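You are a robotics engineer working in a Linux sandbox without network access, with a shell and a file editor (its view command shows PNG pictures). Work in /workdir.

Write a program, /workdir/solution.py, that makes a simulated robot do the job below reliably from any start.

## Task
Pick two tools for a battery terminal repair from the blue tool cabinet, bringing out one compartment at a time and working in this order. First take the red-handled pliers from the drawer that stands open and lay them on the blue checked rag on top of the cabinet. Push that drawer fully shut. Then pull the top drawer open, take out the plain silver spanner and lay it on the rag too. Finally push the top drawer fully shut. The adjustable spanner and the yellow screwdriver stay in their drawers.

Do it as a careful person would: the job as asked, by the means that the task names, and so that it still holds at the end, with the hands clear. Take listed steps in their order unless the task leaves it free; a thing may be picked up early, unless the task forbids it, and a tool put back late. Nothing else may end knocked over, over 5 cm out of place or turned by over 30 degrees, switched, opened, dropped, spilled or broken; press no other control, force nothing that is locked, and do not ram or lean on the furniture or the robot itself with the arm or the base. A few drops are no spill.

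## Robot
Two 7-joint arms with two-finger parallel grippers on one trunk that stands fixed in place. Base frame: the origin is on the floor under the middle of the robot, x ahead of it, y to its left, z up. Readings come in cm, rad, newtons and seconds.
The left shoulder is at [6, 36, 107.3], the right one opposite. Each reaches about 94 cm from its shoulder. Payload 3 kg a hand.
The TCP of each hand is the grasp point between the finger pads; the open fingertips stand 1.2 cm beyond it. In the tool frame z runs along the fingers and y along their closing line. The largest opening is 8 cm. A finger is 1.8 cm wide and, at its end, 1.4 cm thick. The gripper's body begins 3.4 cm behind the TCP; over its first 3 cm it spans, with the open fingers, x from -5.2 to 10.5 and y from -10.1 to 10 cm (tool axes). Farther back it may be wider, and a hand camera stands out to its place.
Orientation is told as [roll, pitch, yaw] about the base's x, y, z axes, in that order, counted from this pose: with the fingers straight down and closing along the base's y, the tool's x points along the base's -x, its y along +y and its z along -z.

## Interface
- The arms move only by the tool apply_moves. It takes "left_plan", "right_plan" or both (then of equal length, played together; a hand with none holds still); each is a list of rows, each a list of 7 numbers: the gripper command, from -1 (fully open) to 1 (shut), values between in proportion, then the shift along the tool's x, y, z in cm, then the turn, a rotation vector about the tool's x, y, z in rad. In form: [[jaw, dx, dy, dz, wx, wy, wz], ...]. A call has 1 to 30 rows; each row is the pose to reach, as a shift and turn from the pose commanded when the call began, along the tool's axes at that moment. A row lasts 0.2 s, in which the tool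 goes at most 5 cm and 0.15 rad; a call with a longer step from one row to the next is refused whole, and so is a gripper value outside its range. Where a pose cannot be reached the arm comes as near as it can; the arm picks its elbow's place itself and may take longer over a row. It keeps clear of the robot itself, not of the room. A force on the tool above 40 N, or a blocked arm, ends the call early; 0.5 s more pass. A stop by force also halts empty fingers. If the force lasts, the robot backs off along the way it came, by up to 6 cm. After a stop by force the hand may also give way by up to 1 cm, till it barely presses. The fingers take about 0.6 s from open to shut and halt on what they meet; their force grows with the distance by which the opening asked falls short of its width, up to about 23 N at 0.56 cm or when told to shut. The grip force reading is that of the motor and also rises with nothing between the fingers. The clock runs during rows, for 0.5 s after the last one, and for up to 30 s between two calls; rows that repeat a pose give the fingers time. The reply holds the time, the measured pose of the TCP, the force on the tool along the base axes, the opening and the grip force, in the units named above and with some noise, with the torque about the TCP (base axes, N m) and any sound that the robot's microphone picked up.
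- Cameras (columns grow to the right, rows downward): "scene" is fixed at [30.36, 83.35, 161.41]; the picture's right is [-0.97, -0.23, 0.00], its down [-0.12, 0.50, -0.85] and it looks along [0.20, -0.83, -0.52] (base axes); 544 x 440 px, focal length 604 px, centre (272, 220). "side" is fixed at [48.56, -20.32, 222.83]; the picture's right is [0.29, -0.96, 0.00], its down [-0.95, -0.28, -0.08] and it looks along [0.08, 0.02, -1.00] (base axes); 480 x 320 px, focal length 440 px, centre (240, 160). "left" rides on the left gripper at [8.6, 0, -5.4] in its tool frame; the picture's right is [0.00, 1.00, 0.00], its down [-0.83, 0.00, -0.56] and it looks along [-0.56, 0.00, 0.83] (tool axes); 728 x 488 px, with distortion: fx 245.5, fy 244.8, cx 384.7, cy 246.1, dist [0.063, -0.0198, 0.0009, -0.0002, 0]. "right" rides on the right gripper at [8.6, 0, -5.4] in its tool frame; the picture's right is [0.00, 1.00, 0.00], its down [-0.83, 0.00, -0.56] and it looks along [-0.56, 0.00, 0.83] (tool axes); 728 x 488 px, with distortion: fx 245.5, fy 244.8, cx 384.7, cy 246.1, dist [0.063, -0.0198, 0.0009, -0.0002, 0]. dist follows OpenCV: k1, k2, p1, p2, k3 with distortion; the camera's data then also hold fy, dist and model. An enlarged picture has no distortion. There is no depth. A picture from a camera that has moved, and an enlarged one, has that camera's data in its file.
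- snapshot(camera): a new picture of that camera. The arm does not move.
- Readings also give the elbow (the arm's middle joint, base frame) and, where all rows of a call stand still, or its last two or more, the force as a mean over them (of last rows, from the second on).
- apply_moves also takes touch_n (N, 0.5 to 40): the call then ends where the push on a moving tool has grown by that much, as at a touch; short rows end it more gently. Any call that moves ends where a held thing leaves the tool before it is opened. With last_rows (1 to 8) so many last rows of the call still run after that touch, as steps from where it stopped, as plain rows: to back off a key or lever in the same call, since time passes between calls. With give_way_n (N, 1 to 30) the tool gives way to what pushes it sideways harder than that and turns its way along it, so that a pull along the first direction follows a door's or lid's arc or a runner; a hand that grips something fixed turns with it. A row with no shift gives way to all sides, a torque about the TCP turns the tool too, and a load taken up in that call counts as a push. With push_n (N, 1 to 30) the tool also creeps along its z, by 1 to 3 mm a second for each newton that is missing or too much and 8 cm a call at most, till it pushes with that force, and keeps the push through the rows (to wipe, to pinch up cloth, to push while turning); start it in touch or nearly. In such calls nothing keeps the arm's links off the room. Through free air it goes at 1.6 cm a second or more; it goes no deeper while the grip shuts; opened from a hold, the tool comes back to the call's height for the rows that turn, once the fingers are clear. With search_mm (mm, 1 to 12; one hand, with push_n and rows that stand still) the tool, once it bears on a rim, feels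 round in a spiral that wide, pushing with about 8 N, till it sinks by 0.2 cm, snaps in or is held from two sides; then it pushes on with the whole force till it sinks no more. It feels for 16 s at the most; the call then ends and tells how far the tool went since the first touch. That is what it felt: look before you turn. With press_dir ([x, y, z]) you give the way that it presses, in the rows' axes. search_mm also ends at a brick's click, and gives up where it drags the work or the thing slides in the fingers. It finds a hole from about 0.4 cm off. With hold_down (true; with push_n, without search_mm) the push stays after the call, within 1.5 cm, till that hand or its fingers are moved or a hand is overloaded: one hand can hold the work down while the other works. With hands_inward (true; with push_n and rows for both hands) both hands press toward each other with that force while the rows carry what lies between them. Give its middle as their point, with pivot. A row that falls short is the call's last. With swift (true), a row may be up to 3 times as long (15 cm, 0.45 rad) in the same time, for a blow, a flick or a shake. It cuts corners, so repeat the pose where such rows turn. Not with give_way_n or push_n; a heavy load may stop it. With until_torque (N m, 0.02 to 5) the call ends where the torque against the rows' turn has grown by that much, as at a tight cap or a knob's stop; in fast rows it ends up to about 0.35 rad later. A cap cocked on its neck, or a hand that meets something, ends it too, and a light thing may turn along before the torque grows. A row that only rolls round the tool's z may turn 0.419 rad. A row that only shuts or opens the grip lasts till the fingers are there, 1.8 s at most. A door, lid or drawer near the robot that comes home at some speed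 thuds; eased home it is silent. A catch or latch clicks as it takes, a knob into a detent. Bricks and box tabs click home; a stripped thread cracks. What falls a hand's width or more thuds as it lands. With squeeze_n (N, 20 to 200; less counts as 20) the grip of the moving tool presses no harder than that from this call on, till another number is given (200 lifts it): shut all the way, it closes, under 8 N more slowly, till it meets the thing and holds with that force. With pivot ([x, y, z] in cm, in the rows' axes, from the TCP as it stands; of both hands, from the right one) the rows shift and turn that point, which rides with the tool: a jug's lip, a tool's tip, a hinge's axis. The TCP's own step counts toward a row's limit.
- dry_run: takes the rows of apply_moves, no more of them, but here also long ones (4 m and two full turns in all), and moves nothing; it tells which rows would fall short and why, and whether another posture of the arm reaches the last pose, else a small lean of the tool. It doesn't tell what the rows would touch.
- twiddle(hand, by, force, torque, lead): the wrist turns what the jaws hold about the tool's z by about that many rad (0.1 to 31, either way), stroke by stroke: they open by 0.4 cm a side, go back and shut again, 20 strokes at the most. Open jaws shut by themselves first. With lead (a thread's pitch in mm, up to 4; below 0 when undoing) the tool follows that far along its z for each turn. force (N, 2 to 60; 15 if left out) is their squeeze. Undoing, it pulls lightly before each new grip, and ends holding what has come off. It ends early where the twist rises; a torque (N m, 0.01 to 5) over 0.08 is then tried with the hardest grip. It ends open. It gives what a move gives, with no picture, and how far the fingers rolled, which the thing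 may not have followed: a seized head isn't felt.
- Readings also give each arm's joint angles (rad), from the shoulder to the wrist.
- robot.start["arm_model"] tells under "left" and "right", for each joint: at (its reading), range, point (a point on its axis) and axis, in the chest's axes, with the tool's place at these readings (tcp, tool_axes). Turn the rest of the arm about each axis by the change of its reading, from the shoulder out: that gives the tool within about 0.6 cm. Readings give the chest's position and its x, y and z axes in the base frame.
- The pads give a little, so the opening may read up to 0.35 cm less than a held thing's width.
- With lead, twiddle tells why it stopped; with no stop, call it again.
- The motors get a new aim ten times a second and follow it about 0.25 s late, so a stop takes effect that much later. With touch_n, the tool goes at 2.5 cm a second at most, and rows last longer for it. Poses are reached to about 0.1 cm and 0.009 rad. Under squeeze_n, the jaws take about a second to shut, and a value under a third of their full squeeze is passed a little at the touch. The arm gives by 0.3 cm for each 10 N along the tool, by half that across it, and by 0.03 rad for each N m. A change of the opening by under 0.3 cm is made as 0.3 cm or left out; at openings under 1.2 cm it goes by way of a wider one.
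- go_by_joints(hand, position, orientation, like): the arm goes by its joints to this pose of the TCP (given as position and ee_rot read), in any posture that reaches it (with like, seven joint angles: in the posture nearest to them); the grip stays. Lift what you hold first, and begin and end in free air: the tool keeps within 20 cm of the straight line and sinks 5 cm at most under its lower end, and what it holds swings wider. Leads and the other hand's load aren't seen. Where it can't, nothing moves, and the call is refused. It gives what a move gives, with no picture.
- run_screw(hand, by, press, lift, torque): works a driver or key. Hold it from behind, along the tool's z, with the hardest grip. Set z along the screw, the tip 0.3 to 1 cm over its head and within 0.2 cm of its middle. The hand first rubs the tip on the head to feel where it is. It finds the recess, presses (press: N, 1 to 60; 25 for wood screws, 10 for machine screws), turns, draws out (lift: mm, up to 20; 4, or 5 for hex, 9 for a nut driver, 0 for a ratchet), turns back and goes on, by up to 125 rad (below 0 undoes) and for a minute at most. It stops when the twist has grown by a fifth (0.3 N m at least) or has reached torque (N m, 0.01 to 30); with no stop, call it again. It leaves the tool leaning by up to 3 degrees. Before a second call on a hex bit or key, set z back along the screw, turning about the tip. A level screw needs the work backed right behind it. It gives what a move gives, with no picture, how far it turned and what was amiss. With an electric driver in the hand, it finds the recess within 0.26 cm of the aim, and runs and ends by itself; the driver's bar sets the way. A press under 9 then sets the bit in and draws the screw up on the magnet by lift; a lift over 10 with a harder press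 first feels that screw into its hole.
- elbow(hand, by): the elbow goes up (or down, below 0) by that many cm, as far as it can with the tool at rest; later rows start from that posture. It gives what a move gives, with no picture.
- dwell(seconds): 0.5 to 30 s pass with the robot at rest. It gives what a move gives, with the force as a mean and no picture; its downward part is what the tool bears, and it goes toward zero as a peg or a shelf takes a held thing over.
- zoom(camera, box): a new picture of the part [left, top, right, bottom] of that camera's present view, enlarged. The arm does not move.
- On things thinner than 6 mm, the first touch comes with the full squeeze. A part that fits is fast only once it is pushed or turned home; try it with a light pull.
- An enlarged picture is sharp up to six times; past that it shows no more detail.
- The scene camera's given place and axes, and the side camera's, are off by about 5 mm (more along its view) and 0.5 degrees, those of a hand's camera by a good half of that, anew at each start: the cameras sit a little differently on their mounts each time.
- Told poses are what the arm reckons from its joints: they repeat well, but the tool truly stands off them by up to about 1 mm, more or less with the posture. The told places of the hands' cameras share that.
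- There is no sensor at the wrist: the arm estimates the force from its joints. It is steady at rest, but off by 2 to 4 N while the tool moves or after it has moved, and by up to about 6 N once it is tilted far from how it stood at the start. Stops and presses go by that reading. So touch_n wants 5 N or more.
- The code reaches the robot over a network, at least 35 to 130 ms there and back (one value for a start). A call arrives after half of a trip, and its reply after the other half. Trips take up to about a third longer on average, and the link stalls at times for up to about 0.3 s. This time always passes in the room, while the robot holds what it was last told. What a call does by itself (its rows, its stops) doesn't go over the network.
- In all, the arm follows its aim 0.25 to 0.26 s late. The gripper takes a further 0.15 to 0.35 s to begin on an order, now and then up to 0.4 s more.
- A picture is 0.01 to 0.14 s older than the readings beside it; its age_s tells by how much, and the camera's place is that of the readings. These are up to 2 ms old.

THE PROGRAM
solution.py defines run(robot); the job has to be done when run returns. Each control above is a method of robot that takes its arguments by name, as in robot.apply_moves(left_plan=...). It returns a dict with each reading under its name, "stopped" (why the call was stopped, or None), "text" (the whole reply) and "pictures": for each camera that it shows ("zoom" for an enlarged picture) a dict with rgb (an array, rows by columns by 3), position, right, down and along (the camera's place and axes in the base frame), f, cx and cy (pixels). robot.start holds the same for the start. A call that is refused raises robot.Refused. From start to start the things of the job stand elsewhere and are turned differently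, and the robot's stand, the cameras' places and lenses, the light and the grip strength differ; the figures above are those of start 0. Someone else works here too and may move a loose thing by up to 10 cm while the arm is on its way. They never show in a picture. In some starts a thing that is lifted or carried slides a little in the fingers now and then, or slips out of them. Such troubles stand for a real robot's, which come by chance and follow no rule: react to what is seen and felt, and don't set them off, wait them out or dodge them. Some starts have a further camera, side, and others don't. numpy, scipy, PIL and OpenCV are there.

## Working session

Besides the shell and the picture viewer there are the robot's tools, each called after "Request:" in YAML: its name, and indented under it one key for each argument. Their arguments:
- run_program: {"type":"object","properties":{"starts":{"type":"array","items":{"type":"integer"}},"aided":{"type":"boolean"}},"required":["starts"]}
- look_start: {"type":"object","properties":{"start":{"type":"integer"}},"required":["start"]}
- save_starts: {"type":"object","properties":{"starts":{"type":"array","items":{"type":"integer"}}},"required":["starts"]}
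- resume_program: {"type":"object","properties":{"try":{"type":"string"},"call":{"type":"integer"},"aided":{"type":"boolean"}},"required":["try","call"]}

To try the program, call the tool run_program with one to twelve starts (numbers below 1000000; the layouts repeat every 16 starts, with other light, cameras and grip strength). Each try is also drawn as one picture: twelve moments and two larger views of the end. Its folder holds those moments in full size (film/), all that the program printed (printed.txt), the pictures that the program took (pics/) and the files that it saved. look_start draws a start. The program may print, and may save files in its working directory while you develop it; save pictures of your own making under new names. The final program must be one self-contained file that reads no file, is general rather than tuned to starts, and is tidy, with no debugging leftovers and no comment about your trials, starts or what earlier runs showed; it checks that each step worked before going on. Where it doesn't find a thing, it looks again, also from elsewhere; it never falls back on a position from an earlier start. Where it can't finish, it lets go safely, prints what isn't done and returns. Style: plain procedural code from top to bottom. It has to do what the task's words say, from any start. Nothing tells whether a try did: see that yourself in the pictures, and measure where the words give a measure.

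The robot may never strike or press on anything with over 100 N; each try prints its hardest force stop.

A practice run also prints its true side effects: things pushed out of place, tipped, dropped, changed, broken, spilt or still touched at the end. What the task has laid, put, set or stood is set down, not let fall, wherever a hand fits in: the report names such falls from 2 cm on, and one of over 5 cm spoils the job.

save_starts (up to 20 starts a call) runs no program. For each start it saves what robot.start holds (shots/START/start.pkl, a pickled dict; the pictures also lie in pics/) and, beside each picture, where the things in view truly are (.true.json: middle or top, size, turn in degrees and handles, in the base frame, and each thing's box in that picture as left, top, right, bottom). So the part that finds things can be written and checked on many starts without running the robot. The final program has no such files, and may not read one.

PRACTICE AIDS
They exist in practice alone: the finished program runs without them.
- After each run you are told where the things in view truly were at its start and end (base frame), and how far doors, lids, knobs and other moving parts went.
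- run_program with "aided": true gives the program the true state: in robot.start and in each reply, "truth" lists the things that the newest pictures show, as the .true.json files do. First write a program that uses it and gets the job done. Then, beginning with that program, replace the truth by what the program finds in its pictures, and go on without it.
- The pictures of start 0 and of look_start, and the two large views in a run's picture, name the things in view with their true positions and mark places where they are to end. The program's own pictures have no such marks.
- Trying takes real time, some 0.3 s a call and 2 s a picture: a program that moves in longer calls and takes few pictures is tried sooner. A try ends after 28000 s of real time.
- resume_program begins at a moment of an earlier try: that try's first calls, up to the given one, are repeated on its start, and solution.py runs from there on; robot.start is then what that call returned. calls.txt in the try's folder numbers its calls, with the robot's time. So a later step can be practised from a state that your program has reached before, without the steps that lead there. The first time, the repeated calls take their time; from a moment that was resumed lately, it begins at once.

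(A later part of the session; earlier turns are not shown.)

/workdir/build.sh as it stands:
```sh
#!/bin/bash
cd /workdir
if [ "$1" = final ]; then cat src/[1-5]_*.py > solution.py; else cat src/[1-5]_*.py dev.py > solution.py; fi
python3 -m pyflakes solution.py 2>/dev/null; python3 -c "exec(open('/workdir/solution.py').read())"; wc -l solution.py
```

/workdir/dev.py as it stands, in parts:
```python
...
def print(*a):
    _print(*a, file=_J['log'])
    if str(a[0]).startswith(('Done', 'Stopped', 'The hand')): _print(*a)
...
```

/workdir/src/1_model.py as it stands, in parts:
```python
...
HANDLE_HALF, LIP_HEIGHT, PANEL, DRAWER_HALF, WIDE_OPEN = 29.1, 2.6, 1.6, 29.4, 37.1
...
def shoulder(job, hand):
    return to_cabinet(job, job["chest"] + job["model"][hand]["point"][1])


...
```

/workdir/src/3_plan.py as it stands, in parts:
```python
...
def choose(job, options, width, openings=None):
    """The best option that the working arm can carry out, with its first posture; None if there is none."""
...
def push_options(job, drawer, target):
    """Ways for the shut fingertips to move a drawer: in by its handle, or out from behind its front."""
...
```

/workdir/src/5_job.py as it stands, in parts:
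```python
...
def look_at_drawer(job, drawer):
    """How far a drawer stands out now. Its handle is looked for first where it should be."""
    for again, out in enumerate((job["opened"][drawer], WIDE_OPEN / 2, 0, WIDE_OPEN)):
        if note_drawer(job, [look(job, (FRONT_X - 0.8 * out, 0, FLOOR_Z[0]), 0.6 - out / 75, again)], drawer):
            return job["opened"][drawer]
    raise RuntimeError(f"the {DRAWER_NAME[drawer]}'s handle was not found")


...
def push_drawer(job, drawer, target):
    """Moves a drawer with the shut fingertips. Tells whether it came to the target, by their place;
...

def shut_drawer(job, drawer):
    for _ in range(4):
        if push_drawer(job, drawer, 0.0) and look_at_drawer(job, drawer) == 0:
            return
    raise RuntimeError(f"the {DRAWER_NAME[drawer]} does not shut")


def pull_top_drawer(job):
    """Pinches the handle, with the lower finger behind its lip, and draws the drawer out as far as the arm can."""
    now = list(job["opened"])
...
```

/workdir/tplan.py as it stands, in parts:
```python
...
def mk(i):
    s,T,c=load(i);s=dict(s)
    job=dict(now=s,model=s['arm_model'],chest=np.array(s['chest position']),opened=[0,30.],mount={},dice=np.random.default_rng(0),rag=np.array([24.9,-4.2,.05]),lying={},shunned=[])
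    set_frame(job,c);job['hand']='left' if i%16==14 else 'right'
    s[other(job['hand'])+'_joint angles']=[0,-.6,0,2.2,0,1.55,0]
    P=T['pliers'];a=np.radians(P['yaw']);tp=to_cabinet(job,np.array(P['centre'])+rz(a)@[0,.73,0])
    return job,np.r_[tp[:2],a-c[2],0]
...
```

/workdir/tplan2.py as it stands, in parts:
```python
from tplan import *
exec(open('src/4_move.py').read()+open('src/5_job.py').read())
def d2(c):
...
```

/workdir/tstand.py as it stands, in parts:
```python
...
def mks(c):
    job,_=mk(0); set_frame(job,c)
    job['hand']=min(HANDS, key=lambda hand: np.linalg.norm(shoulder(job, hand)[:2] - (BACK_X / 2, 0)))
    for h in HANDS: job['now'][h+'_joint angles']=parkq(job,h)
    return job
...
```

```bash
cd /workdir && sed -n 1,40p tgame.py && cat > tpush.py <<'EOF'
import sys
src=open('tstand.py').read().split('ok=lambda')[0]
exec(src)
import time
for x,y,a in eval(sys.argv[1]):
    c=np.array([x,y,np.radians(a)]); job=mks(c)
    r=[(x,y,a),job['hand'],shoulder(job,job['hand'])[:2].round()]
    for d in (1,0):
        for o,t in ((WIDE_OPEN,0),(WIDE_OPEN,18),(18,0),(30,0)):
            job['opened']=[0,0]; job['opened'][d]=o
            now=list(job['opened']); then=list(now); then[d]=t
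            t0=time.time()
            ch=choose(job,push_options(job,d,t),0,[now]*3+[then]*3)
            r+=[(d,o,t,None if ch is None else round(ch['cost'],1))]
    print(*r,flush=True)
EOF
python3 tpush.py "[(59.3,-28,0),(59.3,28,0),(59.3,0,0),(59.3,-14,0),(59.3,14,0),(59.3,-36,0)]"
```

```text
from tplan import *
def short(c):
    h=c['plan'].args[-2]; k='carry' if 'doubt' in h else 'pinch' if h['width'] else 'drag' if h['above'] else 'rake'
    return '%s(u%.0f v%.0f t%.1f%s c%.1f%s)'%(k,h['u'],h['v'],h['tilt'],'L' if h['spin'] else '',c['cost'],'' if k=='carry' else ' '+str(c['plan'].args[-1]))
def game(job,name,where,place):
    log=[]; place=np.array(place,float)
    for _ in range(4):
        choice=choose_hold(job,carry_options(job,name,where,place),TOOLS[name]['opening'],[])
        if choice is None or choice['hold']['doubt']>1:
            if job['opened'][where]<WIDE_OPEN-2:
                d=WIDE_OPEN-job['opened'][where]; job['opened'][where]=WIDE_OPEN; place[0]-=d; log.append('widen')
                job['lying']={k:(w,p-np.r_[d,np.zeros(len(p)-1)]) if w==where else (w,p) for k,(w,p) in job['lying'].items()}; continue
            choice=choose_hold(job,slide_options(job,name,where,place),FULL_WIDTH,[]) or choice
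        if choice is None: return False,log+['NONE']
        log.append(short(choice)); h=choice['hold']
        if 'doubt' in h: return True,log
        n=yawed(place[2])[:2,1]; sh=np.array(choice['plan'].args[-1],float)
        if h['width']: place[:2]+=sh+h['v']*n
        elif h['above']: place[:2]+=sh
        elif abs(h['u'])<5: place[:2]+=sh*(1-1/np.linalg.norm(sh))
        else:
            uf=h['u']-np.sign(h['u'])*4.7; d=(sh@n)*(1-1/np.linalg.norm(sh)); piv=-25/uf; da=np.arctan(d/(uf-piv)); ax=yawed(place[2])[:2,0]
            place[:2]+=piv*ax; place[2]+=da; place[:2]-=piv*yawed(place[2])[:2,0]
            place[0]+=max(drawer_front(job,where)-outline(name,place)[:,0].min(),0); place[1]-=np.sign(place[1])*max(abs(outline(name,place)[:,1]).max()-DRAWER_HALF,0)
        if h['width']: place[3]=0
    return False,log
def setup(i,name):
    job,pl=mk(i)
    if name=='pliers': job['lying']={'adjustable spanner':(1,np.array([-8.2,-14,4.76]))}; return job,1,pl
    job['opened']=[WIDE_OPEN,0]; job['lying']={'screwdriver':(0,np.array([-12,16,-1.66])),'pliers':(TOP,np.array([22.3,-9.7 ,.05]))}
    return job,0,None
if __name__=='__main__':
    mode=sys.argv[1]
    if mode=='known':
        for i,pl in ((4,(-9.6,-22.2,-2.91,0)),(15,(0,-22.4,2.635,0)),(13,(-14.8,-20.6,-1.1,0))):
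            job,w,_=setup(i,'spanner'); t=time.time(); print(i,*game(job,'spanner',w,pl),'%.0fs'%(time.time()-t),flush=True)
        for i in range(16):
            job,w,pl=setup(i,'pliers'); t=time.time(); print(i,pl,*game(job,'pliers',w,pl),'%.0fs'%(time.time()-t),flush=True)
    else:
        rng=np.random.default_rng(int(sys.argv[2])); bad=0
(59.3, -28, 0) right [-53.  -8.] (1, 37.1, 0, None) (1, 37.1, 18, np.float64(0.8)) (1, 18, 0, np.float64(0.4)) (1, 30, 0, np.float64(0.9)) (0, 37.1, 0, np.float64(0.7)) (0, 37.1, 18, np.float64(0.7)) (0, 18, 0, np.float64(0.4)) (0, 30, 0, np.float64(0.6))
(59.3, 28, 0) left [-53.   8.] (1, 37.1, 0, None) (1, 37.1, 18, np.float64(0.8)) (1, 18, 0, np.float64(0.4)) (1, 30, 0, np.float64(0.5)) (0, 37.1, 0, np.float64(0.7)) (0, 37.1, 18, np.float64(0.7)) (0, 18, 0, np.float64(0.5)) (0, 30, 0, np.float64(0.5))
(59.3, 0, 0) right [-53. -36.] (1, 37.1, 0, np.float64(0.2)) (1, 37.1, 18, np.float64(0.2)) (1, 18, 0, np.float64(0.1)) (1, 30, 0, np.float64(0.1)) (0, 37.1, 0, np.float64(0.2)) (0, 37.1, 18, np.float64(0.2)) (0, 18, 0, np.float64(0.2)) (0, 30, 0, np.float64(0.2))
(59.3, -14, 0) right [-53. -22.] (1, 37.1, 0, np.float64(0.6)) (1, 37.1, 18, np.float64(0.4)) (1, 18, 0, np.float64(0.2)) (1, 30, 0, np.float64(0.2)) (0, 37.1, 0, np.float64(0.4)) (0, 37.1, 18, np.float64(0.4)) (0, 18, 0, np.float64(0.2)) (0, 30, 0, np.float64(0.4))
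(59.3, 14, 0) left [-53.  22.] (1, 37.1, 0, np.float64(0.6)) (1, 37.1, 18, np.float64(0.4)) (1, 18, 0, np.float64(0.2)) (1, 30, 0, np.float64(0.4)) (0, 37.1, 0, np.float64(0.4)) (0, 37.1, 18, np.float64(0.4)) (0, 18, 0, np.float64(0.2)) (0, 30, 0, np.float64(0.2))
(59.3, -36, 0) right [-53.   0.] (1, 37.1, 0, np.float64(0.7)) (1, 37.1, 18, np.float64(0.7)) (1, 18, 0, np.float64(0.7)) (1, 30, 0, np.float64(0.7)) (0, 37.1, 0, np.float64(0.7)) (0, 37.1, 18, np.float64(0.8)) (0, 18, 0, np.float64(0.4)) (0, 30, 0, np.float64(0.8))
```

```bash
cd /workdir && cat > tlay.py <<'EOF'
from tgame import *
for s in range(16):
    job,_=mk(s)
    print(s, job['origin'].round(1), round(np.degrees(np.arctan2(job['axes'][1,0],job['axes'][0,0])),1), job['opened'])
for s in range(16,36):
    job,_=mk(s)
    print(s, job['origin'].round(1), round(np.degrees(np.arctan2(job['axes'][1,0],job['axes'][0,0])),1), job['opened'])
EOF
python3 tlay.py
```

```text
0 [ 59.3 -18.    0. ] 0.0 [0, 30.0]
1 [ 69.3 -13.    0. ] 0.0 [0, 30.0]
2 [59.3 -8.   0. ] 0.0 [0, 30.0]
3 [69.3 -8.   0. ] 0.0 [0, 30.0]
4 [69.3 -8.   0. ] 0.0 [0, 30.0]
5 [ 69.3 -13.    0. ] 0.0 [0, 30.0]
6 [ 64.3 -13.    0. ] 0.0 [0, 30.0]
7 [69.3 -8.   0. ] 0.0 [0, 30.0]
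8 [59.3 -8.   0. ] 0.0 [0, 30.0]
9 [59.3 -8.   0. ] 0.0 [0, 30.0]
10 [69.3 -8.   0. ] 0.0 [0, 30.0]
11 [59.3 -8.   0. ] 0.0 [0, 30.0]
12 [59.3 -8.   0. ] 0.0 [0, 30.0]
13 [69.3 -8.   0. ] 0.0 [0, 30.0]
14 [61.7 43.4  0. ] 45.0 [0, 30.0]
15 [59.3 -8.   0. ] 0.0 [0, 30.0]
16 [ 59.3 -18.    0. ] 0.0 [0, 30.0]
17 [ 69.3 -13.    0. ] 0.0 [0, 30.0]
18 [59.3 -8.   0. ] 0.0 [0, 30.0]
19 [69.3 -8.   0. ] 0.0 [0, 30.0]
20 [69.3 -8.   0. ] 0.0 [0, 30.0]
21 [ 69.3 -13.    0. ] 0.0 [0, 30.0]
22 [ 64.3 -13.    0. ] 0.0 [0, 30.0]
23 [69.3 -8.   0. ] 0.0 [0, 30.0]
24 [59.3 -8.   0. ] 0.0 [0, 30.0]
25 [59.3 -8.   0. ] 0.0 [0, 30.0]
26 [69.3 -8.   0. ] 0.0 [0, 30.0]
27 [59.3 -8.   0. ] 0.0 [0, 30.0]
28 [59.3 -8.   0. ] 0.0 [0, 30.0]
29 [69.3 -8.   0. ] 0.0 [0, 30.0]
30 [61.7 43.4  0. ] 45.0 [0, 30.0]
31 [59.3 -8.   0. ] 0.0 [0, 30.0]
32 [ 59.3 -18.    0. ] 0.0 [0, 30.0]
33 [ 69.3 -13.    0. ] 0.0 [0, 30.0]
34 [59.3 -8.   0. ] 0.0 [0, 30.0]
35 [69.3 -8.   0. ] 0.0 [0, 30.0]
```

```bash
cd /workdir && python3 - <<'EOF'
p='src/5_job.py'; s=open(p).read()
old='''def shut_drawer(job, drawer):
    for _ in range(4):
        if push_drawer(job, drawer, 0.0) and look_at_drawer(job, drawer) == 0:
            return
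'''
new='''def shut_drawer(job, drawer):
    """Pushes a drawer home, in two goes if the arm cannot follow it all the way, till it is seen to be shut."""
    for _ in range(5):
        home = push_drawer(job, drawer, 0.0)
        if home is None:
            push_drawer(job, drawer, job["opened"][drawer] / 2)
        elif home and look_at_drawer(job, drawer) == 0:
            return
'''
assert old in s
open(p,'w').write(s.replace(old,new))
EOF
./build.sh final && grep -n "truth\|open(\|log" solution.py; tail -5 solution.py
```

```text
1249 solution.py
566:        steel = np.where(cloth > -4, cv2.morphologyEx(steel * plain, cv2.MORPH_OPEN, np.ones((3, 3))), steel)
        print(f"Stopped, since {trouble}. Not done: {'; '.join(to_do)}.")
        try:
            let_go(job)
        except robot.Refused as refusal:
            print(f"The hand could not be taken clear: {refusal}")
```

Request:
run_program:
  starts: [208,209,210,211,212,213,214,215]
  aided: false

```text
start 208: the program ran to its end; ended at 283 s after 117 calls; force stops 0; side effects: none; picture: runs/015_start208/film.png
truly, at the start (base frame, cm): pliers middle [52.6, -6.2, 73.7], turned 158.0 degrees; blue checked rag middle [84.2, -22.2, 96.3], its own corners [[71.1, -10.5, 96.3], [72.3, -34.4, 96.3], [96.4, -33.4, 96.3], [95.3, -9.5, 96.3]], 100% lying open; second tool cabinet drawer middle [45.2, -18.0, 75.5], slid to 30.0 (shut 0.0, open 37.5); top tool cabinet drawer middle [75.2, -18.0, 86.3], slid to 0.0 (shut 0.0, open 37.5)
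truly, at the end (base frame, cm): pliers middle [82.3, -26.5, 97.1], turned -177.0 degrees; blue checked rag middle [84.2, -22.2, 96.3], its own corners [[71.1, -10.5, 96.3], [72.3, -34.4, 96.3], [96.4, -33.4, 96.3], [95.3, -9.5, 96.3]], 100% lying open; second tool cabinet drawer middle [75.2, -18.0, 75.5], slid to -0.0 (shut 0.0, open 37.5); top tool cabinet drawer middle [75.2, -18.0, 86.3], slid to -0.0 (shut 0.0, open 37.5); spanner middle [83.9, -18.1, 96.8], turned -176.0 degrees
truly, parts that move: second tool cabinet drawer slides from 0 (shut) to 375 (open) mm: 300 at the start, -0 to 300 on the way, -0 at the end; top tool cabinet drawer slides from 0 (shut) to 375 (open) mm: 0 at the start, 0 to 371 on the way, -0 at the end; third tool cabinet drawer slides from 0 (shut) to 375 (open) mm: 0 at the start, 0 to 0 on the way, 0 at the end; fourth tool cabinet drawer slides from 0 (shut) to 375 (open) mm: 0 at the start, 0 to 0 on the way, 0 at the end; digital scale tare button slides from 0 (shut) to 2 (open) mm: -0 at the start, -0 to -0 on the way, -0 at the end
Done: the pliers and the spanner lie on the rag and both drawers are shut.

start 209: the program ran to its end; ended at 313 s after 127 calls; force stops 0; side effects: none; picture: runs/015_start209/film.png
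truly, at the start (base frame, cm): pliers middle [64.4, 1.8, 73.7], turned -135.0 degrees; blue checked rag middle [94.2, -17.2, 96.3], its own corners [[81.1, -5.5, 96.3], [82.3, -29.4, 96.3], [106.5, -28.4, 96.3], [105.3, -4.5, 96.3]], 100% lying open; second tool cabinet drawer middle [55.3, -13.0, 75.5], slid to 30.0 (shut 0.0, open 37.5); top tool cabinet drawer middle [85.3, -13.0, 86.3], slid to 0.0 (shut 0.0, open 37.5)
truly, at the end (base frame, cm): pliers middle [91.9, -21.5, 97.1], turned -178.0 degrees; blue checked rag middle [94.2, -17.2, 96.3], its own corners [[81.1, -5.5, 96.3], [82.4, -29.4, 96.3], [106.5, -28.4, 96.3], [105.3, -4.5, 96.3]], 100% lying open; second tool cabinet drawer middle [85.3, -13.0, 75.5], slid to -0.0 (shut 0.0, open 37.5); top tool cabinet drawer middle [85.3, -13.0, 86.3], slid to -0.0 (shut 0.0, open 37.5); spanner middle [90.3, -13.5, 96.8], turned -176.0 degrees
truly, parts that move: second tool cabinet drawer slides from 0 (shut) to 375 (open) mm: 300 at the start, -0 to 300 on the way, -0 at the end; top tool cabinet drawer slides from 0 (shut) to 375 (open) mm: 0 at the start, 0 to 371.3 on the way, -0 at the end; third tool cabinet drawer slides from 0 (shut) to 375 (open) mm: 0 at the start, 0 to 0 on the way, 0 at the end; fourth tool cabinet drawer slides from 0 (shut) to 375 (open) mm: 0 at the start, 0 to 0 on the way, 0 at the end; digital scale tare button slides from 0 (shut) to 2 (open) mm: -0 at the start, -0 to -0 on the way, -0 at the end
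Done: the pliers and the spanner lie on the rag and both drawers are shut.

start 210: the program ran to its end; ended at 266 s after 107 calls; force stops 0; side effects: none; picture: runs/015_start210/film.png
truly, at the start (base frame, cm): pliers middle [46.1, 15.0, 73.7], turned 136.0 degrees; blue checked rag middle [84.2, -12.2, 96.3], its own corners [[71.1, -0.5, 96.3], [72.3, -24.4, 96.3], [96.5, -23.4, 96.3], [95.3, 0.5, 96.3]], 100% lying open; second tool cabinet drawer middle [45.3, -8.0, 75.5], slid to 30.0 (shut 0.0, open 37.5); top tool cabinet drawer middle [75.3, -8.0, 86.3], slid to 0.0 (shut 0.0, open 37.5)
truly, at the end (base frame, cm): pliers middle [84.5, -18.1, 97.1], turned 3.0 degrees; blue checked rag middle [84.2, -12.2, 96.3], its own corners [[71.1, -0.5, 96.3], [72.3, -24.4, 96.3], [96.5, -23.4, 96.3], [95.3, 0.5, 96.3]], 100% lying open; second tool cabinet drawer middle [75.3, -8.0, 75.5], slid to -0.0 (shut 0.0, open 37.5); top tool cabinet drawer middle [75.3, -8.0, 86.3], slid to -0.0 (shut 0.0, open 37.5); spanner middle [84.3, -8.0, 96.8], turned 3.0 degrees
truly, parts that move: second tool cabinet drawer slides from 0 (shut) to 375 (open) mm: 300 at the start, -0 to 300 on the way, -0 at the end; top tool cabinet drawer slides from 0 (shut) to 375 (open) mm: 0 at the start, 0 to 369.9 on the way, -0 at the end; third tool cabinet drawer slides from 0 (shut) to 375 (open) mm: 0 at the start, 0 to 0 on the way, 0 at the end; digital scale tare button slides from 0 (shut) to 2 (open) mm: -0 at the start, -0 to -0 on the way, -0 at the end; fourth tool cabinet drawer slides from 0 (shut) to 375 (open) mm: 0 at the start, 0 to 0 on the way, 0 at the end
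Done: the pliers and the spanner lie on the rag and both drawers are shut.

start 211: the program ran to its end; ended at 262 s after 105 calls; force stops 0; side effects: none; picture: runs/015_start211/film.png
truly, at the start (base frame, cm): pliers middle [64.6, -2.4, 73.7], turned -29.0 degrees; blue checked rag middle [94.2, -12.2, 96.3], its own corners [[81.1, -0.5, 96.3], [82.3, -24.4, 96.3], [106.5, -23.4, 96.3], [105.3, 0.5, 96.3]], 100% lying open; second tool cabinet drawer middle [55.3, -8.0, 75.5], slid to 30.0 (shut 0.0, open 37.5); top tool cabinet drawer middle [85.3, -8.0, 86.3], slid to 0.0 (shut 0.0, open 37.5)
truly, at the end (base frame, cm): pliers middle [94.6, -18.0, 97.1], turned 3.0 degrees; blue checked rag middle [94.2, -12.2, 96.3], its own corners [[81.1, -0.5, 96.3], [82.3, -24.4, 96.3], [106.5, -23.4, 96.3], [105.3, 0.5, 96.3]], 100% lying open; second tool cabinet drawer middle [85.3, -8.0, 75.5], slid to -0.0 (shut 0.0, open 37.5); top tool cabinet drawer middle [85.3, -8.0, 86.3], slid to -0.0 (shut 0.0, open 37.5); spanner middle [91.4, -6.8, 96.8], turned -176.0 degrees
truly, parts that move: second tool cabinet drawer slides from 0 (shut) to 375 (open) mm: 300 at the start, -0 to 300 on the way, -0 at the end; top tool cabinet drawer slides from 0 (shut) to 375 (open) mm: 0 at the start, 0 to 370.2 on the way, -0 at the end; digital scale tare button slides from 0 (shut) to 2 (open) mm: -0 at the start, -0 to -0 on the way, -0 at the end; third tool cabinet drawer slides from 0 (shut) to 375 (open) mm: 0 at the start, 0 to 0 on the way, 0 at the end; fourth tool cabinet drawer slides from 0 (shut) to 375 (open) mm: 0 at the start, 0 to 0 on the way, 0 at the end
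Done: the pliers and the spanner lie on the rag and both drawers are shut.

start 212: the program ran to its end; ended at 391 s after 155 calls; force stops 0; side effects: none; picture: runs/015_start212/film.png
truly, at the start (base frame, cm): pliers middle [50.3, -3.8, 73.7], turned -65.0 degrees; blue checked rag middle [94.2, -12.2, 96.3], its own corners [[81.1, -0.5, 96.3], [82.3, -24.4, 96.3], [106.4, -23.4, 96.3], [105.3, 0.5, 96.3]], 100% lying open; second tool cabinet drawer middle [55.3, -8.0, 75.5], slid to 30.0 (shut 0.0, open 37.5); top tool cabinet drawer middle [85.3, -8.0, 86.3], slid to 0.0 (shut 0.0, open 37.5)
truly, at the end (base frame, cm): pliers middle [94.4, -17.9, 97.1], turned 3.0 degrees; blue checked rag middle [94.2, -12.2, 96.3], its own corners [[81.1, -0.5, 96.3], [82.3, -24.4, 96.3], [106.4, -23.4, 96.3], [105.3, 0.5, 96.3]], 100% lying open; second tool cabinet drawer middle [85.3, -8.0, 75.5], slid to -0.0 (shut 0.0, open 37.5); top tool cabinet drawer middle [85.3, -8.0, 86.3], slid to -0.0 (shut 0.0, open 37.5); spanner middle [91.3, -8.6, 96.8], turned 4.0 degrees
truly, parts that move: second tool cabinet drawer slides from 0 (shut) to 375 (open) mm: 300 at the start, -0 to 372 on the way, -0 at the end; top tool cabinet drawer slides from 0 (shut) to 375 (open) mm: 0 at the start, 0 to 370.4 on the way, -0 at the end; digital scale tare button slides from 0 (shut) to 2 (open) mm: -0 at the start, -0 to -0 on the way, -0 at the end; third tool cabinet drawer slides from 0 (shut) to 375 (open) mm: 0 at the start, 0 to 0 on the way, 0 at the end; fourth tool cabinet drawer slides from 0 (shut) to 375 (open) mm: 0 at the start, 0 to 0 on the way, 0 at the end
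Done: the pliers and the spanner lie on the rag and both drawers are shut.

start 213: the program ran to its end; ended at 282 s after 117 calls; force stops 0; side effects: none; picture: runs/015_start213/film.png
truly, at the start (base frame, cm): pliers middle [67.5, -5.6, 73.7], turned -73.0 degrees; blue checked rag middle [94.2, -17.2, 96.3], its own corners [[81.1, -5.5, 96.3], [82.3, -29.4, 96.3], [106.5, -28.4, 96.3], [105.3, -4.5, 96.3]], 100% lying open; second tool cabinet drawer middle [55.3, -13.0, 75.5], slid to 30.0 (shut 0.0, open 37.5); top tool cabinet drawer middle [85.3, -13.0, 86.3], slid to 0.0 (shut 0.0, open 37.5)
truly, at the end (base frame, cm): pliers middle [93.4, -23.1, 97.1], turned 3.0 degrees; blue checked rag middle [94.2, -17.2, 96.3], its own corners [[81.1, -5.5, 96.3], [82.4, -29.4, 96.3], [106.5, -28.4, 96.3], [105.3, -4.5, 96.3]], 100% lying open; second tool cabinet drawer middle [85.3, -13.0, 75.5], slid to -0.0 (shut 0.0, open 37.5); top tool cabinet drawer middle [85.3, -13.0, 86.3], slid to -0.0 (shut 0.0, open 37.5); spanner middle [92.4, -13.3, 96.8], turned 3.0 degrees
truly, parts that move: second tool cabinet drawer slides from 0 (shut) to 375 (open) mm: 300 at the start, -0 to 374.3 on the way, -0 at the end; top tool cabinet drawer slides from 0 (shut) to 375 (open) mm: 0 at the start, 0 to 370.6 on the way, -0 at the end; digital scale tare button slides from 0 (shut) to 2 (open) mm: -0 at the start, -0 to -0 on the way, -0 at the end; third tool cabinet drawer slides from 0 (shut) to 375 (open) mm: 0 at the start, 0 to 0 on the way, 0 at the end
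Done: the pliers and the spanner lie on the rag and both drawers are shut.

start 214: the program ran to its end; ended at 343 s after 138 calls; force stops 0; side effects: none; picture: runs/015_start214/film.png
truly, at the start (base frame, cm): pliers middle [52.8, 4.8, 73.7], turned 42.0 degrees; blue checked rag middle [89.2, -17.2, 96.3], its own corners [[76.1, -5.5, 96.3], [77.3, -29.4, 96.3], [101.4, -28.4, 96.3], [100.3, -4.5, 96.3]], 100% lying open; second tool cabinet drawer middle [50.3, -13.0, 75.5], slid to 30.0 (shut 0.0, open 37.5); top tool cabinet drawer middle [80.3, -13.0, 86.3], slid to 0.0 (shut 0.0, open 37.5)
truly, at the end (base frame, cm): pliers middle [87.3, -21.8, 97.1], turned -177.0 degrees; blue checked rag middle [89.2, -17.2, 96.3], its own corners [[76.1, -5.5, 96.3], [77.3, -29.4, 96.3], [101.4, -28.4, 96.3], [100.3, -4.5, 96.3]], 100% lying open; second tool cabinet drawer middle [80.3, -13.0, 75.5], slid to -0.0 (shut 0.0, open 37.5); top tool cabinet drawer middle [80.3, -13.0, 86.3], slid to -0.0 (shut 0.0, open 37.5); spanner middle [88.9, -13.0, 96.8], turned -177.0 degrees
truly, parts that move: second tool cabinet drawer slides from 0 (shut) to 375 (open) mm: 300 at the start, -0 to 300.1 on the way, -0 at the end; top tool cabinet drawer slides from 0 (shut) to 375 (open) mm: 0 at the start, 0 to 369.3 on the way, -0 at the end; third tool cabinet drawer slides from 0 (shut) to 375 (open) mm: 0 at the start, 0 to 0 on the way, 0 at the end; fourth tool cabinet drawer slides from 0 (shut) to 375 (open) mm: 0 at the start, 0 to 0 on the way, 0 at the end; digital scale tare button slides from 0 (shut) to 2 (open) mm: -0 at the start, -0 to -0 on the way, -0 at the end
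Done: the pliers and the spanner lie on the rag and both drawers are shut.

start 215: the program ran to its end; ended at 345 s after 139 calls; force stops 0; side effects: none; picture: runs/015_start215/film.png
truly, at the start (base frame, cm): pliers middle [69.7, 3.1, 73.7], turned -48.0 degrees; blue checked rag middle [94.2, -12.2, 96.3], its own corners [[81.1, -0.5, 96.3], [82.3, -24.4, 96.3], [106.5, -23.4, 96.3], [105.3, 0.5, 96.3]], 100% lying open; second tool cabinet drawer middle [55.3, -8.0, 75.5], slid to 30.0 (shut 0.0, open 37.5); top tool cabinet drawer middle [85.3, -8.0, 86.3], slid to 0.0 (shut 0.0, open 37.5)
truly, at the end (base frame, cm): pliers middle [94.6, -17.9, 97.1], turned 3.0 degrees; blue checked rag middle [94.1, -12.2, 96.3], its own corners [[81.1, -0.5, 96.3], [82.3, -24.4, 96.3], [106.4, -23.4, 96.3], [105.2, 0.5, 96.3]], 100% lying open; second tool cabinet drawer middle [85.3, -8.0, 75.5], slid to -0.0 (shut 0.0, open 37.5); top tool cabinet drawer middle [85.3, -8.0, 86.3], slid to -0.0 (shut 0.0, open 37.5); spanner middle [91.6, -8.3, 96.8], turned -176.0 degrees
truly, parts that move: second tool cabinet drawer slides from 0 (shut) to 375 (open) mm: 300 at the start, -0 to 369 on the way, -0 at the end; top tool cabinet drawer slides from 0 (shut) to 375 (open) mm: 0 at the start, 0 to 369 on the way, -0 at the end; third tool cabinet drawer slides from 0 (shut) to 375 (open) mm: 0 at the start, 0 to 0 on the way, 0 at the end; fourth tool cabinet drawer slides from 0 (shut) to 375 (open) mm: 0 at the start, 0 to 0 on the way, 0 at the end; digital scale tare button slides from 0 (shut) to 2 (open) mm: -0 at the start, -0 to -0 on the way, -0 at the end
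Done: the pliers and the spanner lie on the rag and both drawers are shut.
```

Request:
run_program:
  starts: [216,217,218,219,220,221,222,223]
  aided: false

```text
start 216: the program ran to its end; ended at 274 s after 113 calls; force stops 0; side effects: none; picture: runs/016_start216/film.png
truly, at the start (base frame, cm): pliers middle [52.1, 5.8, 73.7], turned -16.0 degrees; blue checked rag middle [84.2, -12.2, 96.3], its own corners [[71.1, -0.5, 96.3], [72.3, -24.4, 96.3], [96.5, -23.4, 96.3], [95.3, 0.5, 96.3]], 100% lying open; second tool cabinet drawer middle [45.3, -8.0, 75.5], slid to 30.0 (shut 0.0, open 37.5); top tool cabinet drawer middle [75.3, -8.0, 86.3], slid to 0.0 (shut 0.0, open 37.5); adjustable spanner middle [51.1, -21.9, 73.7], turned -88.0 degrees
truly, at the end (base frame, cm): pliers middle [82.7, -17.8, 97.1], turned 3.0 degrees; blue checked rag middle [84.2, -12.2, 96.3], its own corners [[71.1, -0.5, 96.3], [72.3, -24.4, 96.3], [96.4, -23.4, 96.3], [95.3, 0.5, 96.3]], 100% lying open; second tool cabinet drawer middle [75.3, -8.0, 75.5], slid to -0.0 (shut 0.0, open 37.5); top tool cabinet drawer middle [75.3, -8.0, 86.3], slid to -0.0 (shut 0.0, open 37.5); spanner middle [83.9, -8.2, 96.8], turned -176.0 degrees
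truly, parts that move: second tool cabinet drawer slides from 0 (shut) to 375 (open) mm: 300 at the start, -0 to 300 on the way, -0 at the end; top tool cabinet drawer slides from 0 (shut) to 375 (open) mm: 0 at the start, 0 to 370.1 on the way, -0 at the end; digital scale tare button slides from 0 (shut) to 2 (open) mm: -0 at the start, -0 to -0 on the way, -0 at the end; third tool cabinet drawer slides from 0 (shut) to 375 (open) mm: 0 at the start, 0 to 0 on the way, 0 at the end
Done: the pliers and the spanner lie on the rag and both drawers are shut.

start 217: the program ran to its end; ended at 658 s after 262 calls; force stops 0; side effects: none; picture: runs/016_start217/film.png
truly, at the start (base frame, cm): pliers middle [41.3, 5.5, 73.7], turned 123.0 degrees; blue checked rag middle [84.2, -12.2, 96.3], its own corners [[71.1, -0.5, 96.3], [72.3, -24.4, 96.3], [96.5, -23.4, 96.3], [95.3, 0.5, 96.3]], 100% lying open; second tool cabinet drawer middle [45.3, -8.0, 75.5], slid to 30.0 (shut 0.0, open 37.5); top tool cabinet drawer middle [75.3, -8.0, 86.3], slid to 0.0 (shut 0.0, open 37.5)
truly, at the end (base frame, cm): pliers middle [84.0, -17.8, 97.1], turned 3.0 degrees; blue checked rag middle [84.2, -12.2, 96.3], its own corners [[71.1, -0.5, 96.3], [72.4, -24.4, 96.3], [96.5, -23.3, 96.3], [95.3, 0.5, 96.3]], 100% lying open; second tool cabinet drawer middle [75.3, -8.0, 75.5], slid to -0.0 (shut 0.0, open 37.5); top tool cabinet drawer middle [75.3, -8.0, 86.3], slid to -0.0 (shut 0.0, open 37.5); spanner middle [83.6, -8.9, 96.8], turned -176.0 degrees
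truly, parts that move: second tool cabinet drawer slides from 0 (shut) to 375 (open) mm: 300 at the start, -0 to 370.3 on the way, -0 at the end; top tool cabinet drawer slides from 0 (shut) to 375 (open) mm: 0 at the start, 0 to 370.4 on the way, -0 at the end; third tool cabinet drawer slides from 0 (shut) to 375 (open) mm: 0 at the start, 0 to 0 on the way, 0 at the end; fourth tool cabinet drawer slides from 0 (shut) to 375 (open) mm: 0 at the start, 0 to 0 on the way, 0 at the end; digital scale tare button slides from 0 (shut) to 2 (open) mm: -0 at the start, -0 to -0 on the way, -0 at the end
Done: the pliers and the spanner lie on the rag and both drawers are shut.

start 218: the program ran to its end; ended at 262 s after 105 calls; force stops 0; side effects: none; picture: runs/016_start218/film.png
truly, at the start (base frame, cm): pliers middle [57.7, 9.0, 73.7], turned 116.0 degrees; blue checked rag middle [94.2, -12.2, 96.3], its own corners [[81.1, -0.5, 96.3], [82.3, -24.4, 96.3], [106.5, -23.4, 96.3], [105.3, 0.5, 96.3]], 100% lying open; second tool cabinet drawer middle [55.3, -8.0, 75.5], slid to 30.0 (shut 0.0, open 37.5); top tool cabinet drawer middle [85.3, -8.0, 86.3], slid to 0.0 (shut 0.0, open 37.5)
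truly, at the end (base frame, cm): pliers middle [92.0, -16.6, 97.1], turned -177.0 degrees; blue checked rag middle [94.2, -12.2, 96.3], its own corners [[81.1, -0.5, 96.3], [82.4, -24.4, 96.3], [106.5, -23.4, 96.3], [105.3, 0.5, 96.3]], 100% lying open; second tool cabinet drawer middle [85.3, -8.0, 75.5], slid to -0.0 (shut 0.0, open 37.5); top tool cabinet drawer middle [85.3, -8.0, 86.3], slid to -0.0 (shut 0.0, open 37.5); spanner middle [91.8, -8.4, 96.8], turned -176.0 degrees
truly, parts that move: second tool cabinet drawer slides from 0 (shut) to 375 (open) mm: 300 at the start, -0 to 300 on the way, -0 at the end; top tool cabinet drawer slides from 0 (shut) to 375 (open) mm: 0 at the start, 0 to 369.9 on the way, -0 at the end; third tool cabinet drawer slides from 0 (shut) to 375 (open) mm: 0 at the start, 0 to 0 on the way, 0 at the end; digital scale tare button slides from 0 (shut) to 2 (open) mm: -0 at the start, -0 to -0 on the way, -0 at the end; fourth tool cabinet drawer slides from 0 (shut) to 375 (open) mm: 0 at the start, 0 to 0 on the way, 0 at the end
Done: the pliers and the spanner lie on the rag and both drawers are shut.

start 219: the program ran to its end; ended at 268 s after 113 calls; force stops 0; side effects: none; picture: runs/016_start219/film.png
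truly, at the start (base frame, cm): pliers middle [53.2, 8.1, 73.7], turned 150.0 degrees; blue checked rag middle [84.2, -12.2, 96.3], its own corners [[71.1, -0.5, 96.3], [72.3, -24.4, 96.3], [96.5, -23.4, 96.3], [95.3, 0.5, 96.3]], 100% lying open; second tool cabinet drawer middle [45.3, -8.0, 75.5], slid to 30.0 (shut 0.0, open 37.5); top tool cabinet drawer middle [75.3, -8.0, 86.3], slid to 0.0 (shut 0.0, open 37.5); adjustable spanner middle [51.1, -21.9, 73.7], turned -88.0 degrees
truly, at the end (base frame, cm): pliers middle [84.4, -16.3, 97.1], turned -176.0 degrees; blue checked rag middle [84.2, -12.2, 96.3], its own corners [[71.1, -0.5, 96.3], [72.4, -24.4, 96.3], [96.4, -23.4, 96.3], [95.3, 0.5, 96.3]], 100% lying open; second tool cabinet drawer middle [75.3, -8.0, 75.5], slid to -0.0 (shut 0.0, open 37.5); top tool cabinet drawer middle [75.3, -8.0, 86.3], slid to -0.0 (shut 0.0, open 37.5); spanner middle [83.9, -8.1, 96.8], turned -176.0 degrees
truly, parts that move: second tool cabinet drawer slides from 0 (shut) to 375 (open) mm: 300 at the start, -0 to 300 on the way, -0 at the end; top tool cabinet drawer slides from 0 (shut) to 375 (open) mm: 0 at the start, 0 to 369.7 on the way, -0 at the end; third tool cabinet drawer slides from 0 (shut) to 375 (open) mm: 0 at the start, 0 to 0 on the way, 0 at the end; fourth tool cabinet drawer slides from 0 (shut) to 375 (open) mm: 0 at the start, 0 to 0 on the way, 0 at the end; digital scale tare button slides from 0 (shut) to 2 (open) mm: -0 at the start, -0 to -0 on the way, -0 at the end
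Done: the pliers and the spanner lie on the rag and both drawers are shut.

start 220: the program ran to its end; ended at 299 s after 124 calls; force stops 0; side effects: none; picture: runs/016_start220/film.png
truly, at the start (base frame, cm): pliers middle [56.7, -3.5, 73.7], turned 15.0 degrees; blue checked rag middle [84.2, -12.2, 96.3], its own corners [[71.1, -0.5, 96.3], [72.3, -24.4, 96.3], [96.5, -23.4, 96.3], [95.3, 0.5, 96.3]], 100% lying open; second tool cabinet drawer middle [45.3, -8.0, 75.5], slid to 30.0 (shut 0.0, open 37.5); top tool cabinet drawer middle [75.3, -8.0, 86.3], slid to 0.0 (shut 0.0, open 37.5)
truly, at the end (base frame, cm): pliers middle [84.1, -18.0, 97.1], turned 2.0 degrees; blue checked rag middle [84.2, -12.2, 96.3], its own corners [[71.1, -0.5, 96.3], [72.3, -24.4, 96.3], [96.5, -23.4, 96.3], [95.3, 0.5, 96.3]], 100% lying open; second tool cabinet drawer middle [75.3, -8.0, 75.5], slid to -0.0 (shut 0.0, open 37.5); top tool cabinet drawer middle [75.3, -8.0, 86.3], slid to -0.0 (shut 0.0, open 37.5); spanner middle [82.1, -8.3, 96.8], turned -176.0 degrees
truly, parts that move: second tool cabinet drawer slides from 0 (shut) to 375 (open) mm: 300 at the start, -0 to 300 on the way, -0 at the end; top tool cabinet drawer slides from 0 (shut) to 375 (open) mm: 0 at the start, 0 to 371.1 on the way, -0 at the end; third tool cabinet drawer slides from 0 (shut) to 375 (open) mm: 0 at the start, 0 to 0 on the way, 0 at the end; fourth tool cabinet drawer slides from 0 (shut) to 375 (open) mm: 0 at the start, 0 to 0 on the way, 0 at the end; fifth tool cabinet drawer slides from 0 (shut) to 375 (open) mm: 0 at the start, 0 to 0 on the way, 0 at the end; digital scale tare button slides from 0 (shut) to 2 (open) mm: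 -0 at the start, -0 to -0 on the way, -0 at the end
Done: the pliers and the spanner lie on the rag and both drawers are shut.

start 221: the program ran to its end; ended at 295 s after 119 calls; force stops 0; side effects: none; picture: runs/016_start221/film.png
truly, at the start (base frame, cm): pliers middle [71.8, 13.1, 73.7], turned 36.0 degrees; blue checked rag middle [94.2, -12.2, 96.3], its own corners [[81.1, -0.5, 96.3], [82.3, -24.4, 96.3], [106.5, -23.4, 96.3], [105.3, 0.5, 96.3]], 100% lying open; second tool cabinet drawer middle [55.3, -8.0, 75.5], slid to 30.0 (shut 0.0, open 37.5); top tool cabinet drawer middle [85.3, -8.0, 86.3], slid to 0.0 (shut 0.0, open 37.5)
truly, at the end (base frame, cm): pliers middle [91.6, -17.9, 97.1], turned 2.0 degrees; blue checked rag middle [94.2, -12.2, 96.3], its own corners [[81.1, -0.5, 96.3], [82.4, -24.4, 96.3], [106.5, -23.4, 96.3], [105.3, 0.5, 96.3]], 100% lying open; second tool cabinet drawer middle [85.3, -8.0, 75.5], slid to -0.0 (shut 0.0, open 37.5); top tool cabinet drawer middle [85.3, -8.0, 86.3], slid to -0.0 (shut 0.0, open 37.5); spanner middle [92.2, -8.2, 96.8], turned 4.0 degrees
truly, parts that move: second tool cabinet drawer slides from 0 (shut) to 375 (open) mm: 300 at the start, -0 to 370.3 on the way, -0 at the end; top tool cabinet drawer slides from 0 (shut) to 375 (open) mm: 0 at the start, 0 to 370.3 on the way, -0 at the end; third tool cabinet drawer slides from 0 (shut) to 375 (open) mm: 0 at the start, 0 to 0 on the way, 0 at the end; digital scale tare button slides from 0 (shut) to 2 (open) mm: -0 at the start, -0 to -0 on the way, -0 at the end; fourth tool cabinet drawer slides from 0 (shut) to 375 (open) mm: 0 at the start, 0 to 0 on the way, 0 at the end
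Done: the pliers and the spanner lie on the rag and both drawers are shut.

start 222: the program ran to its end; ended at 378 s after 153 calls; force stops 0; side effects: none; picture: runs/016_start222/film.png
truly, at the start (base frame, cm): pliers middle [44.6, 36.1, 73.7], turned 104.0 degrees; blue checked rag middle [82.3, 58.0, 96.3], its own corners [[64.8, 57.0, 96.3], [82.5, 41.0, 96.3], [98.9, 58.8, 96.3], [81.2, 74.8, 96.3]], 100% lying open; second tool cabinet drawer middle [51.8, 33.4, 75.5], slid to 30.0 (shut 0.0, open 37.5); top tool cabinet drawer middle [73.0, 54.6, 86.3], slid to 0.0 (shut 0.0, open 37.5)
truly, at the end (base frame, cm): pliers middle [78.8, 60.0, 97.1], turned 48.0 degrees; blue checked rag middle [82.1, 57.9, 96.3], its own corners [[64.6, 56.7, 96.3], [82.5, 40.9, 96.3], [98.7, 58.8, 96.3], [80.9, 74.6, 96.3]], 100% lying open; second tool cabinet drawer middle [73.0, 54.6, 75.5], slid to -0.0 (shut 0.0, open 37.5); top tool cabinet drawer middle [73.0, 54.6, 86.3], slid to -0.0 (shut 0.0, open 37.5); spanner middle [85.3, 55.2, 96.8], turned -131.0 degrees
truly, parts that move: second tool cabinet drawer slides from 0 (shut) to 375 (open) mm: 300 at the start, -0 to 362.7 on the way, -0 at the end; top tool cabinet drawer slides from 0 (shut) to 375 (open) mm: 0 at the start, 0 to 370.5 on the way, -0 at the end; third tool cabinet drawer slides from 0 (shut) to 375 (open) mm: 0 at the start, 0 to 0 on the way, 0 at the end; fourth tool cabinet drawer slides from 0 (shut) to 375 (open) mm: 0 at the start, 0 to 0 on the way, 0 at the end
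Done: the pliers and the spanner lie on the rag and both drawers are shut.

start 223: the program ran to its end; ended at 529 s after 218 calls; force stops 0; side effects: none; picture: runs/016_start223/film.png
truly, at the start (base frame, cm): pliers middle [58.6, 11.7, 73.7], turned -30.0 degrees; blue checked rag middle [84.2, -12.2, 96.3], its own corners [[71.1, -0.5, 96.3], [72.3, -24.4, 96.3], [96.5, -23.4, 96.3], [95.3, 0.5, 96.3]], 100% lying open; second tool cabinet drawer middle [45.3, -8.0, 75.5], slid to 30.0 (shut 0.0, open 37.5); top tool cabinet drawer middle [75.3, -8.0, 86.3], slid to 0.0 (shut 0.0, open 37.5)
truly, at the end (base frame, cm): pliers middle [84.1, -16.5, 97.1], turned 3.0 degrees; blue checked rag middle [84.2, -12.2, 96.3], its own corners [[71.1, -0.5, 96.3], [72.3, -24.4, 96.3], [96.4, -23.4, 96.3], [95.3, 0.5, 96.3]], 100% lying open; second tool cabinet drawer middle [75.3, -8.0, 75.5], slid to -0.0 (shut 0.0, open 37.5); top tool cabinet drawer middle [75.3, -8.0, 86.3], slid to -0.0 (shut 0.0, open 37.5); spanner middle [83.8, -7.6, 96.8], turned -176.0 degrees
truly, parts that move: second tool cabinet drawer slides from 0 (shut) to 375 (open) mm: 300 at the start, -0 to 372.9 on the way, -0 at the end; top tool cabinet drawer slides from 0 (shut) to 375 (open) mm: 0 at the start, 0 to 370.7 on the way, -0 at the end; third tool cabinet drawer slides from 0 (shut) to 375 (open) mm: 0 at the start, 0 to 0 on the way, 0 at the end; digital scale tare button slides from 0 (shut) to 2 (open) mm: -0 at the start, -0 to -0 on the way, -0 at the end; fourth tool cabinet drawer slides from 0 (shut) to 375 (open) mm: 0 at the start, 0 to 0 on the way, 0 at the end
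Done: the pliers and the spanner lie on the rag and both drawers are shut.
```

View /workdir/runs/015_start212/film.png

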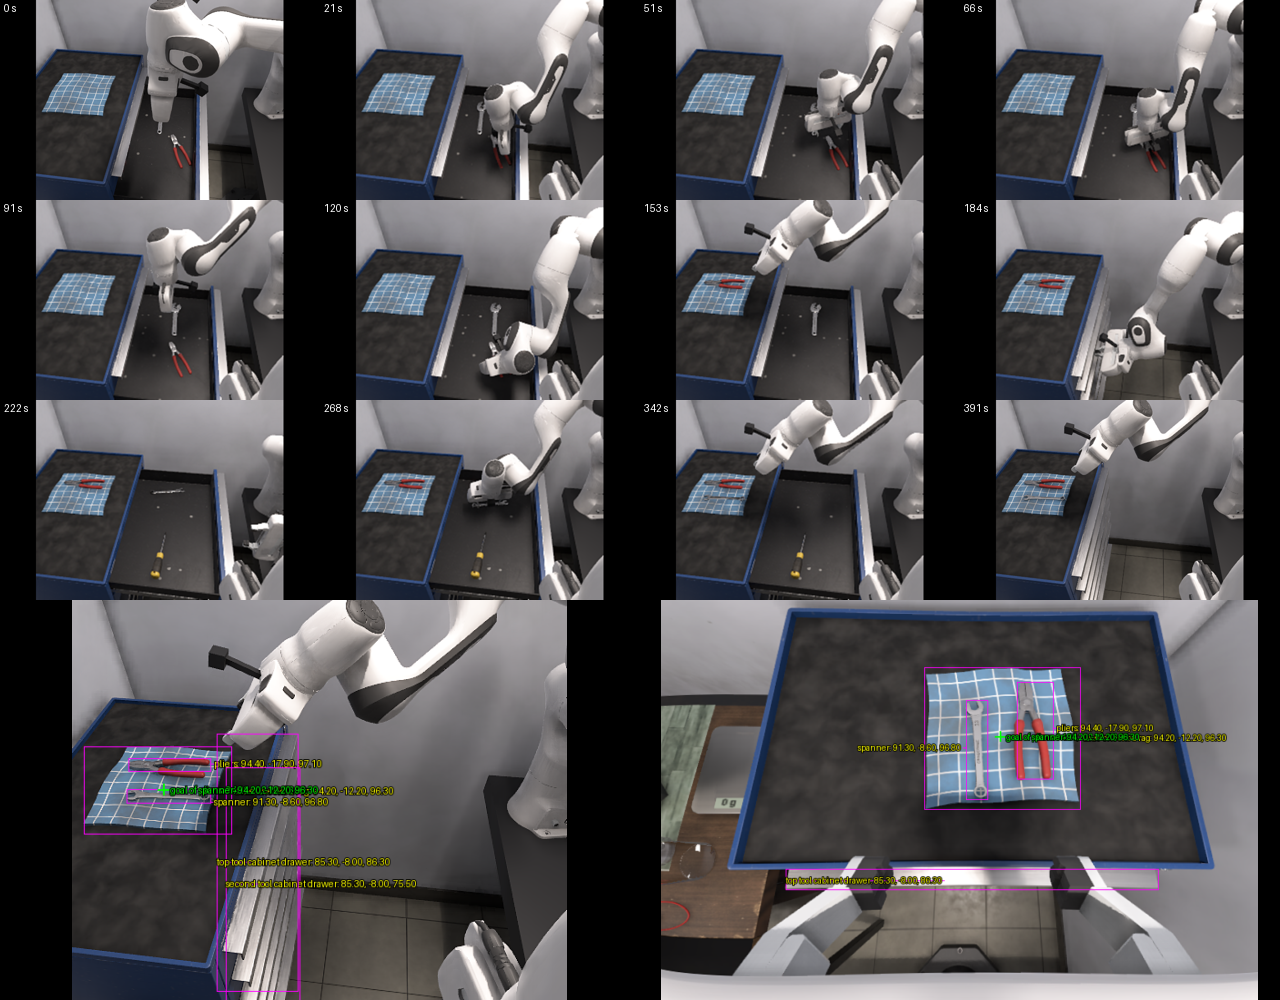

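```bash
cd /workdir && ls runs/016_start217 && head -60 runs/016_start217/calls.txt | cut -c1-260; ls runs/016_start217/pics | head -20
```

```text
calls.txt
film
film.png
pics
printed.txt
solution.py
1 4.8 s go_by_joints
2 7.3 s go_by_joints
3 9.1 s apply_moves
4 9.2 s snapshot
5 14.3 s go_by_joints
6 16.7 s apply_moves
7 21.1 s apply_moves
8 23.1 s apply_moves
9 25.0 s apply_moves
10 27.4 s apply_moves
11 29.8 s apply_moves
12 32.3 s go_by_joints
13 35.4 s apply_moves
14 35.5 s snapshot
15 41.8 s go_by_joints
16 43.4 s go_by_joints
17 44.9 s go_by_joints
18 46.7 s apply_moves
19 55.5 s apply_moves
20 55.5 s snapshot
21 60.2 s apply_moves
22 60.2 s snapshot
23 65.3 s apply_moves
24 67.6 s apply_moves
25 68.4 s apply_moves
26 70.7 s apply_moves
27 71.7 s apply_moves
28 74.9 s apply_moves
29 77.1 s apply_moves
30 78.4 s apply_moves
31 89.7 s apply_moves
32 91.9 s go_by_joints
33 93.5 s go_by_joints
34 95.1 s go_by_joints
35 96.9 s apply_moves
36 96.9 s snapshot
37 102.2 s go_by_joints
38 103.7 s go_by_joints
39 105.2 s go_by_joints
40 107.0 s apply_moves
41 115.8 s apply_moves
42 115.8 s snapshot
43 120.8 s apply_moves
44 120.8 s snapshot
45 125.9 s apply_moves
46 128.5 s apply_moves
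47 129.3 s apply_moves
48 131.7 s apply_moves
49 133.4 s apply_moves
50 134.6 s apply_moves
51 137.7 s apply_moves
52 140.7 s apply_moves
53 142.8 s apply_moves
54 144.6 s apply_moves
55 147.3 s apply_moves
56 149.6 s go_by_joints
57 151.4 s go_by_joints
58 153.1 s go_by_joints
59 155.0 s go_by_joints
60 157.4 s apply_moves
000_left.json
000_left.png
000_right.json
000_right.png
000_scene.json
000_scene.png
000_side.json
000_side.png
005_right.json
005_right.png
019_right.json
019_right.png
027_right.json
027_right.png
029_right.json
029_right.png
048_right.json
048_right.png
056_right.json
056_right.png
```

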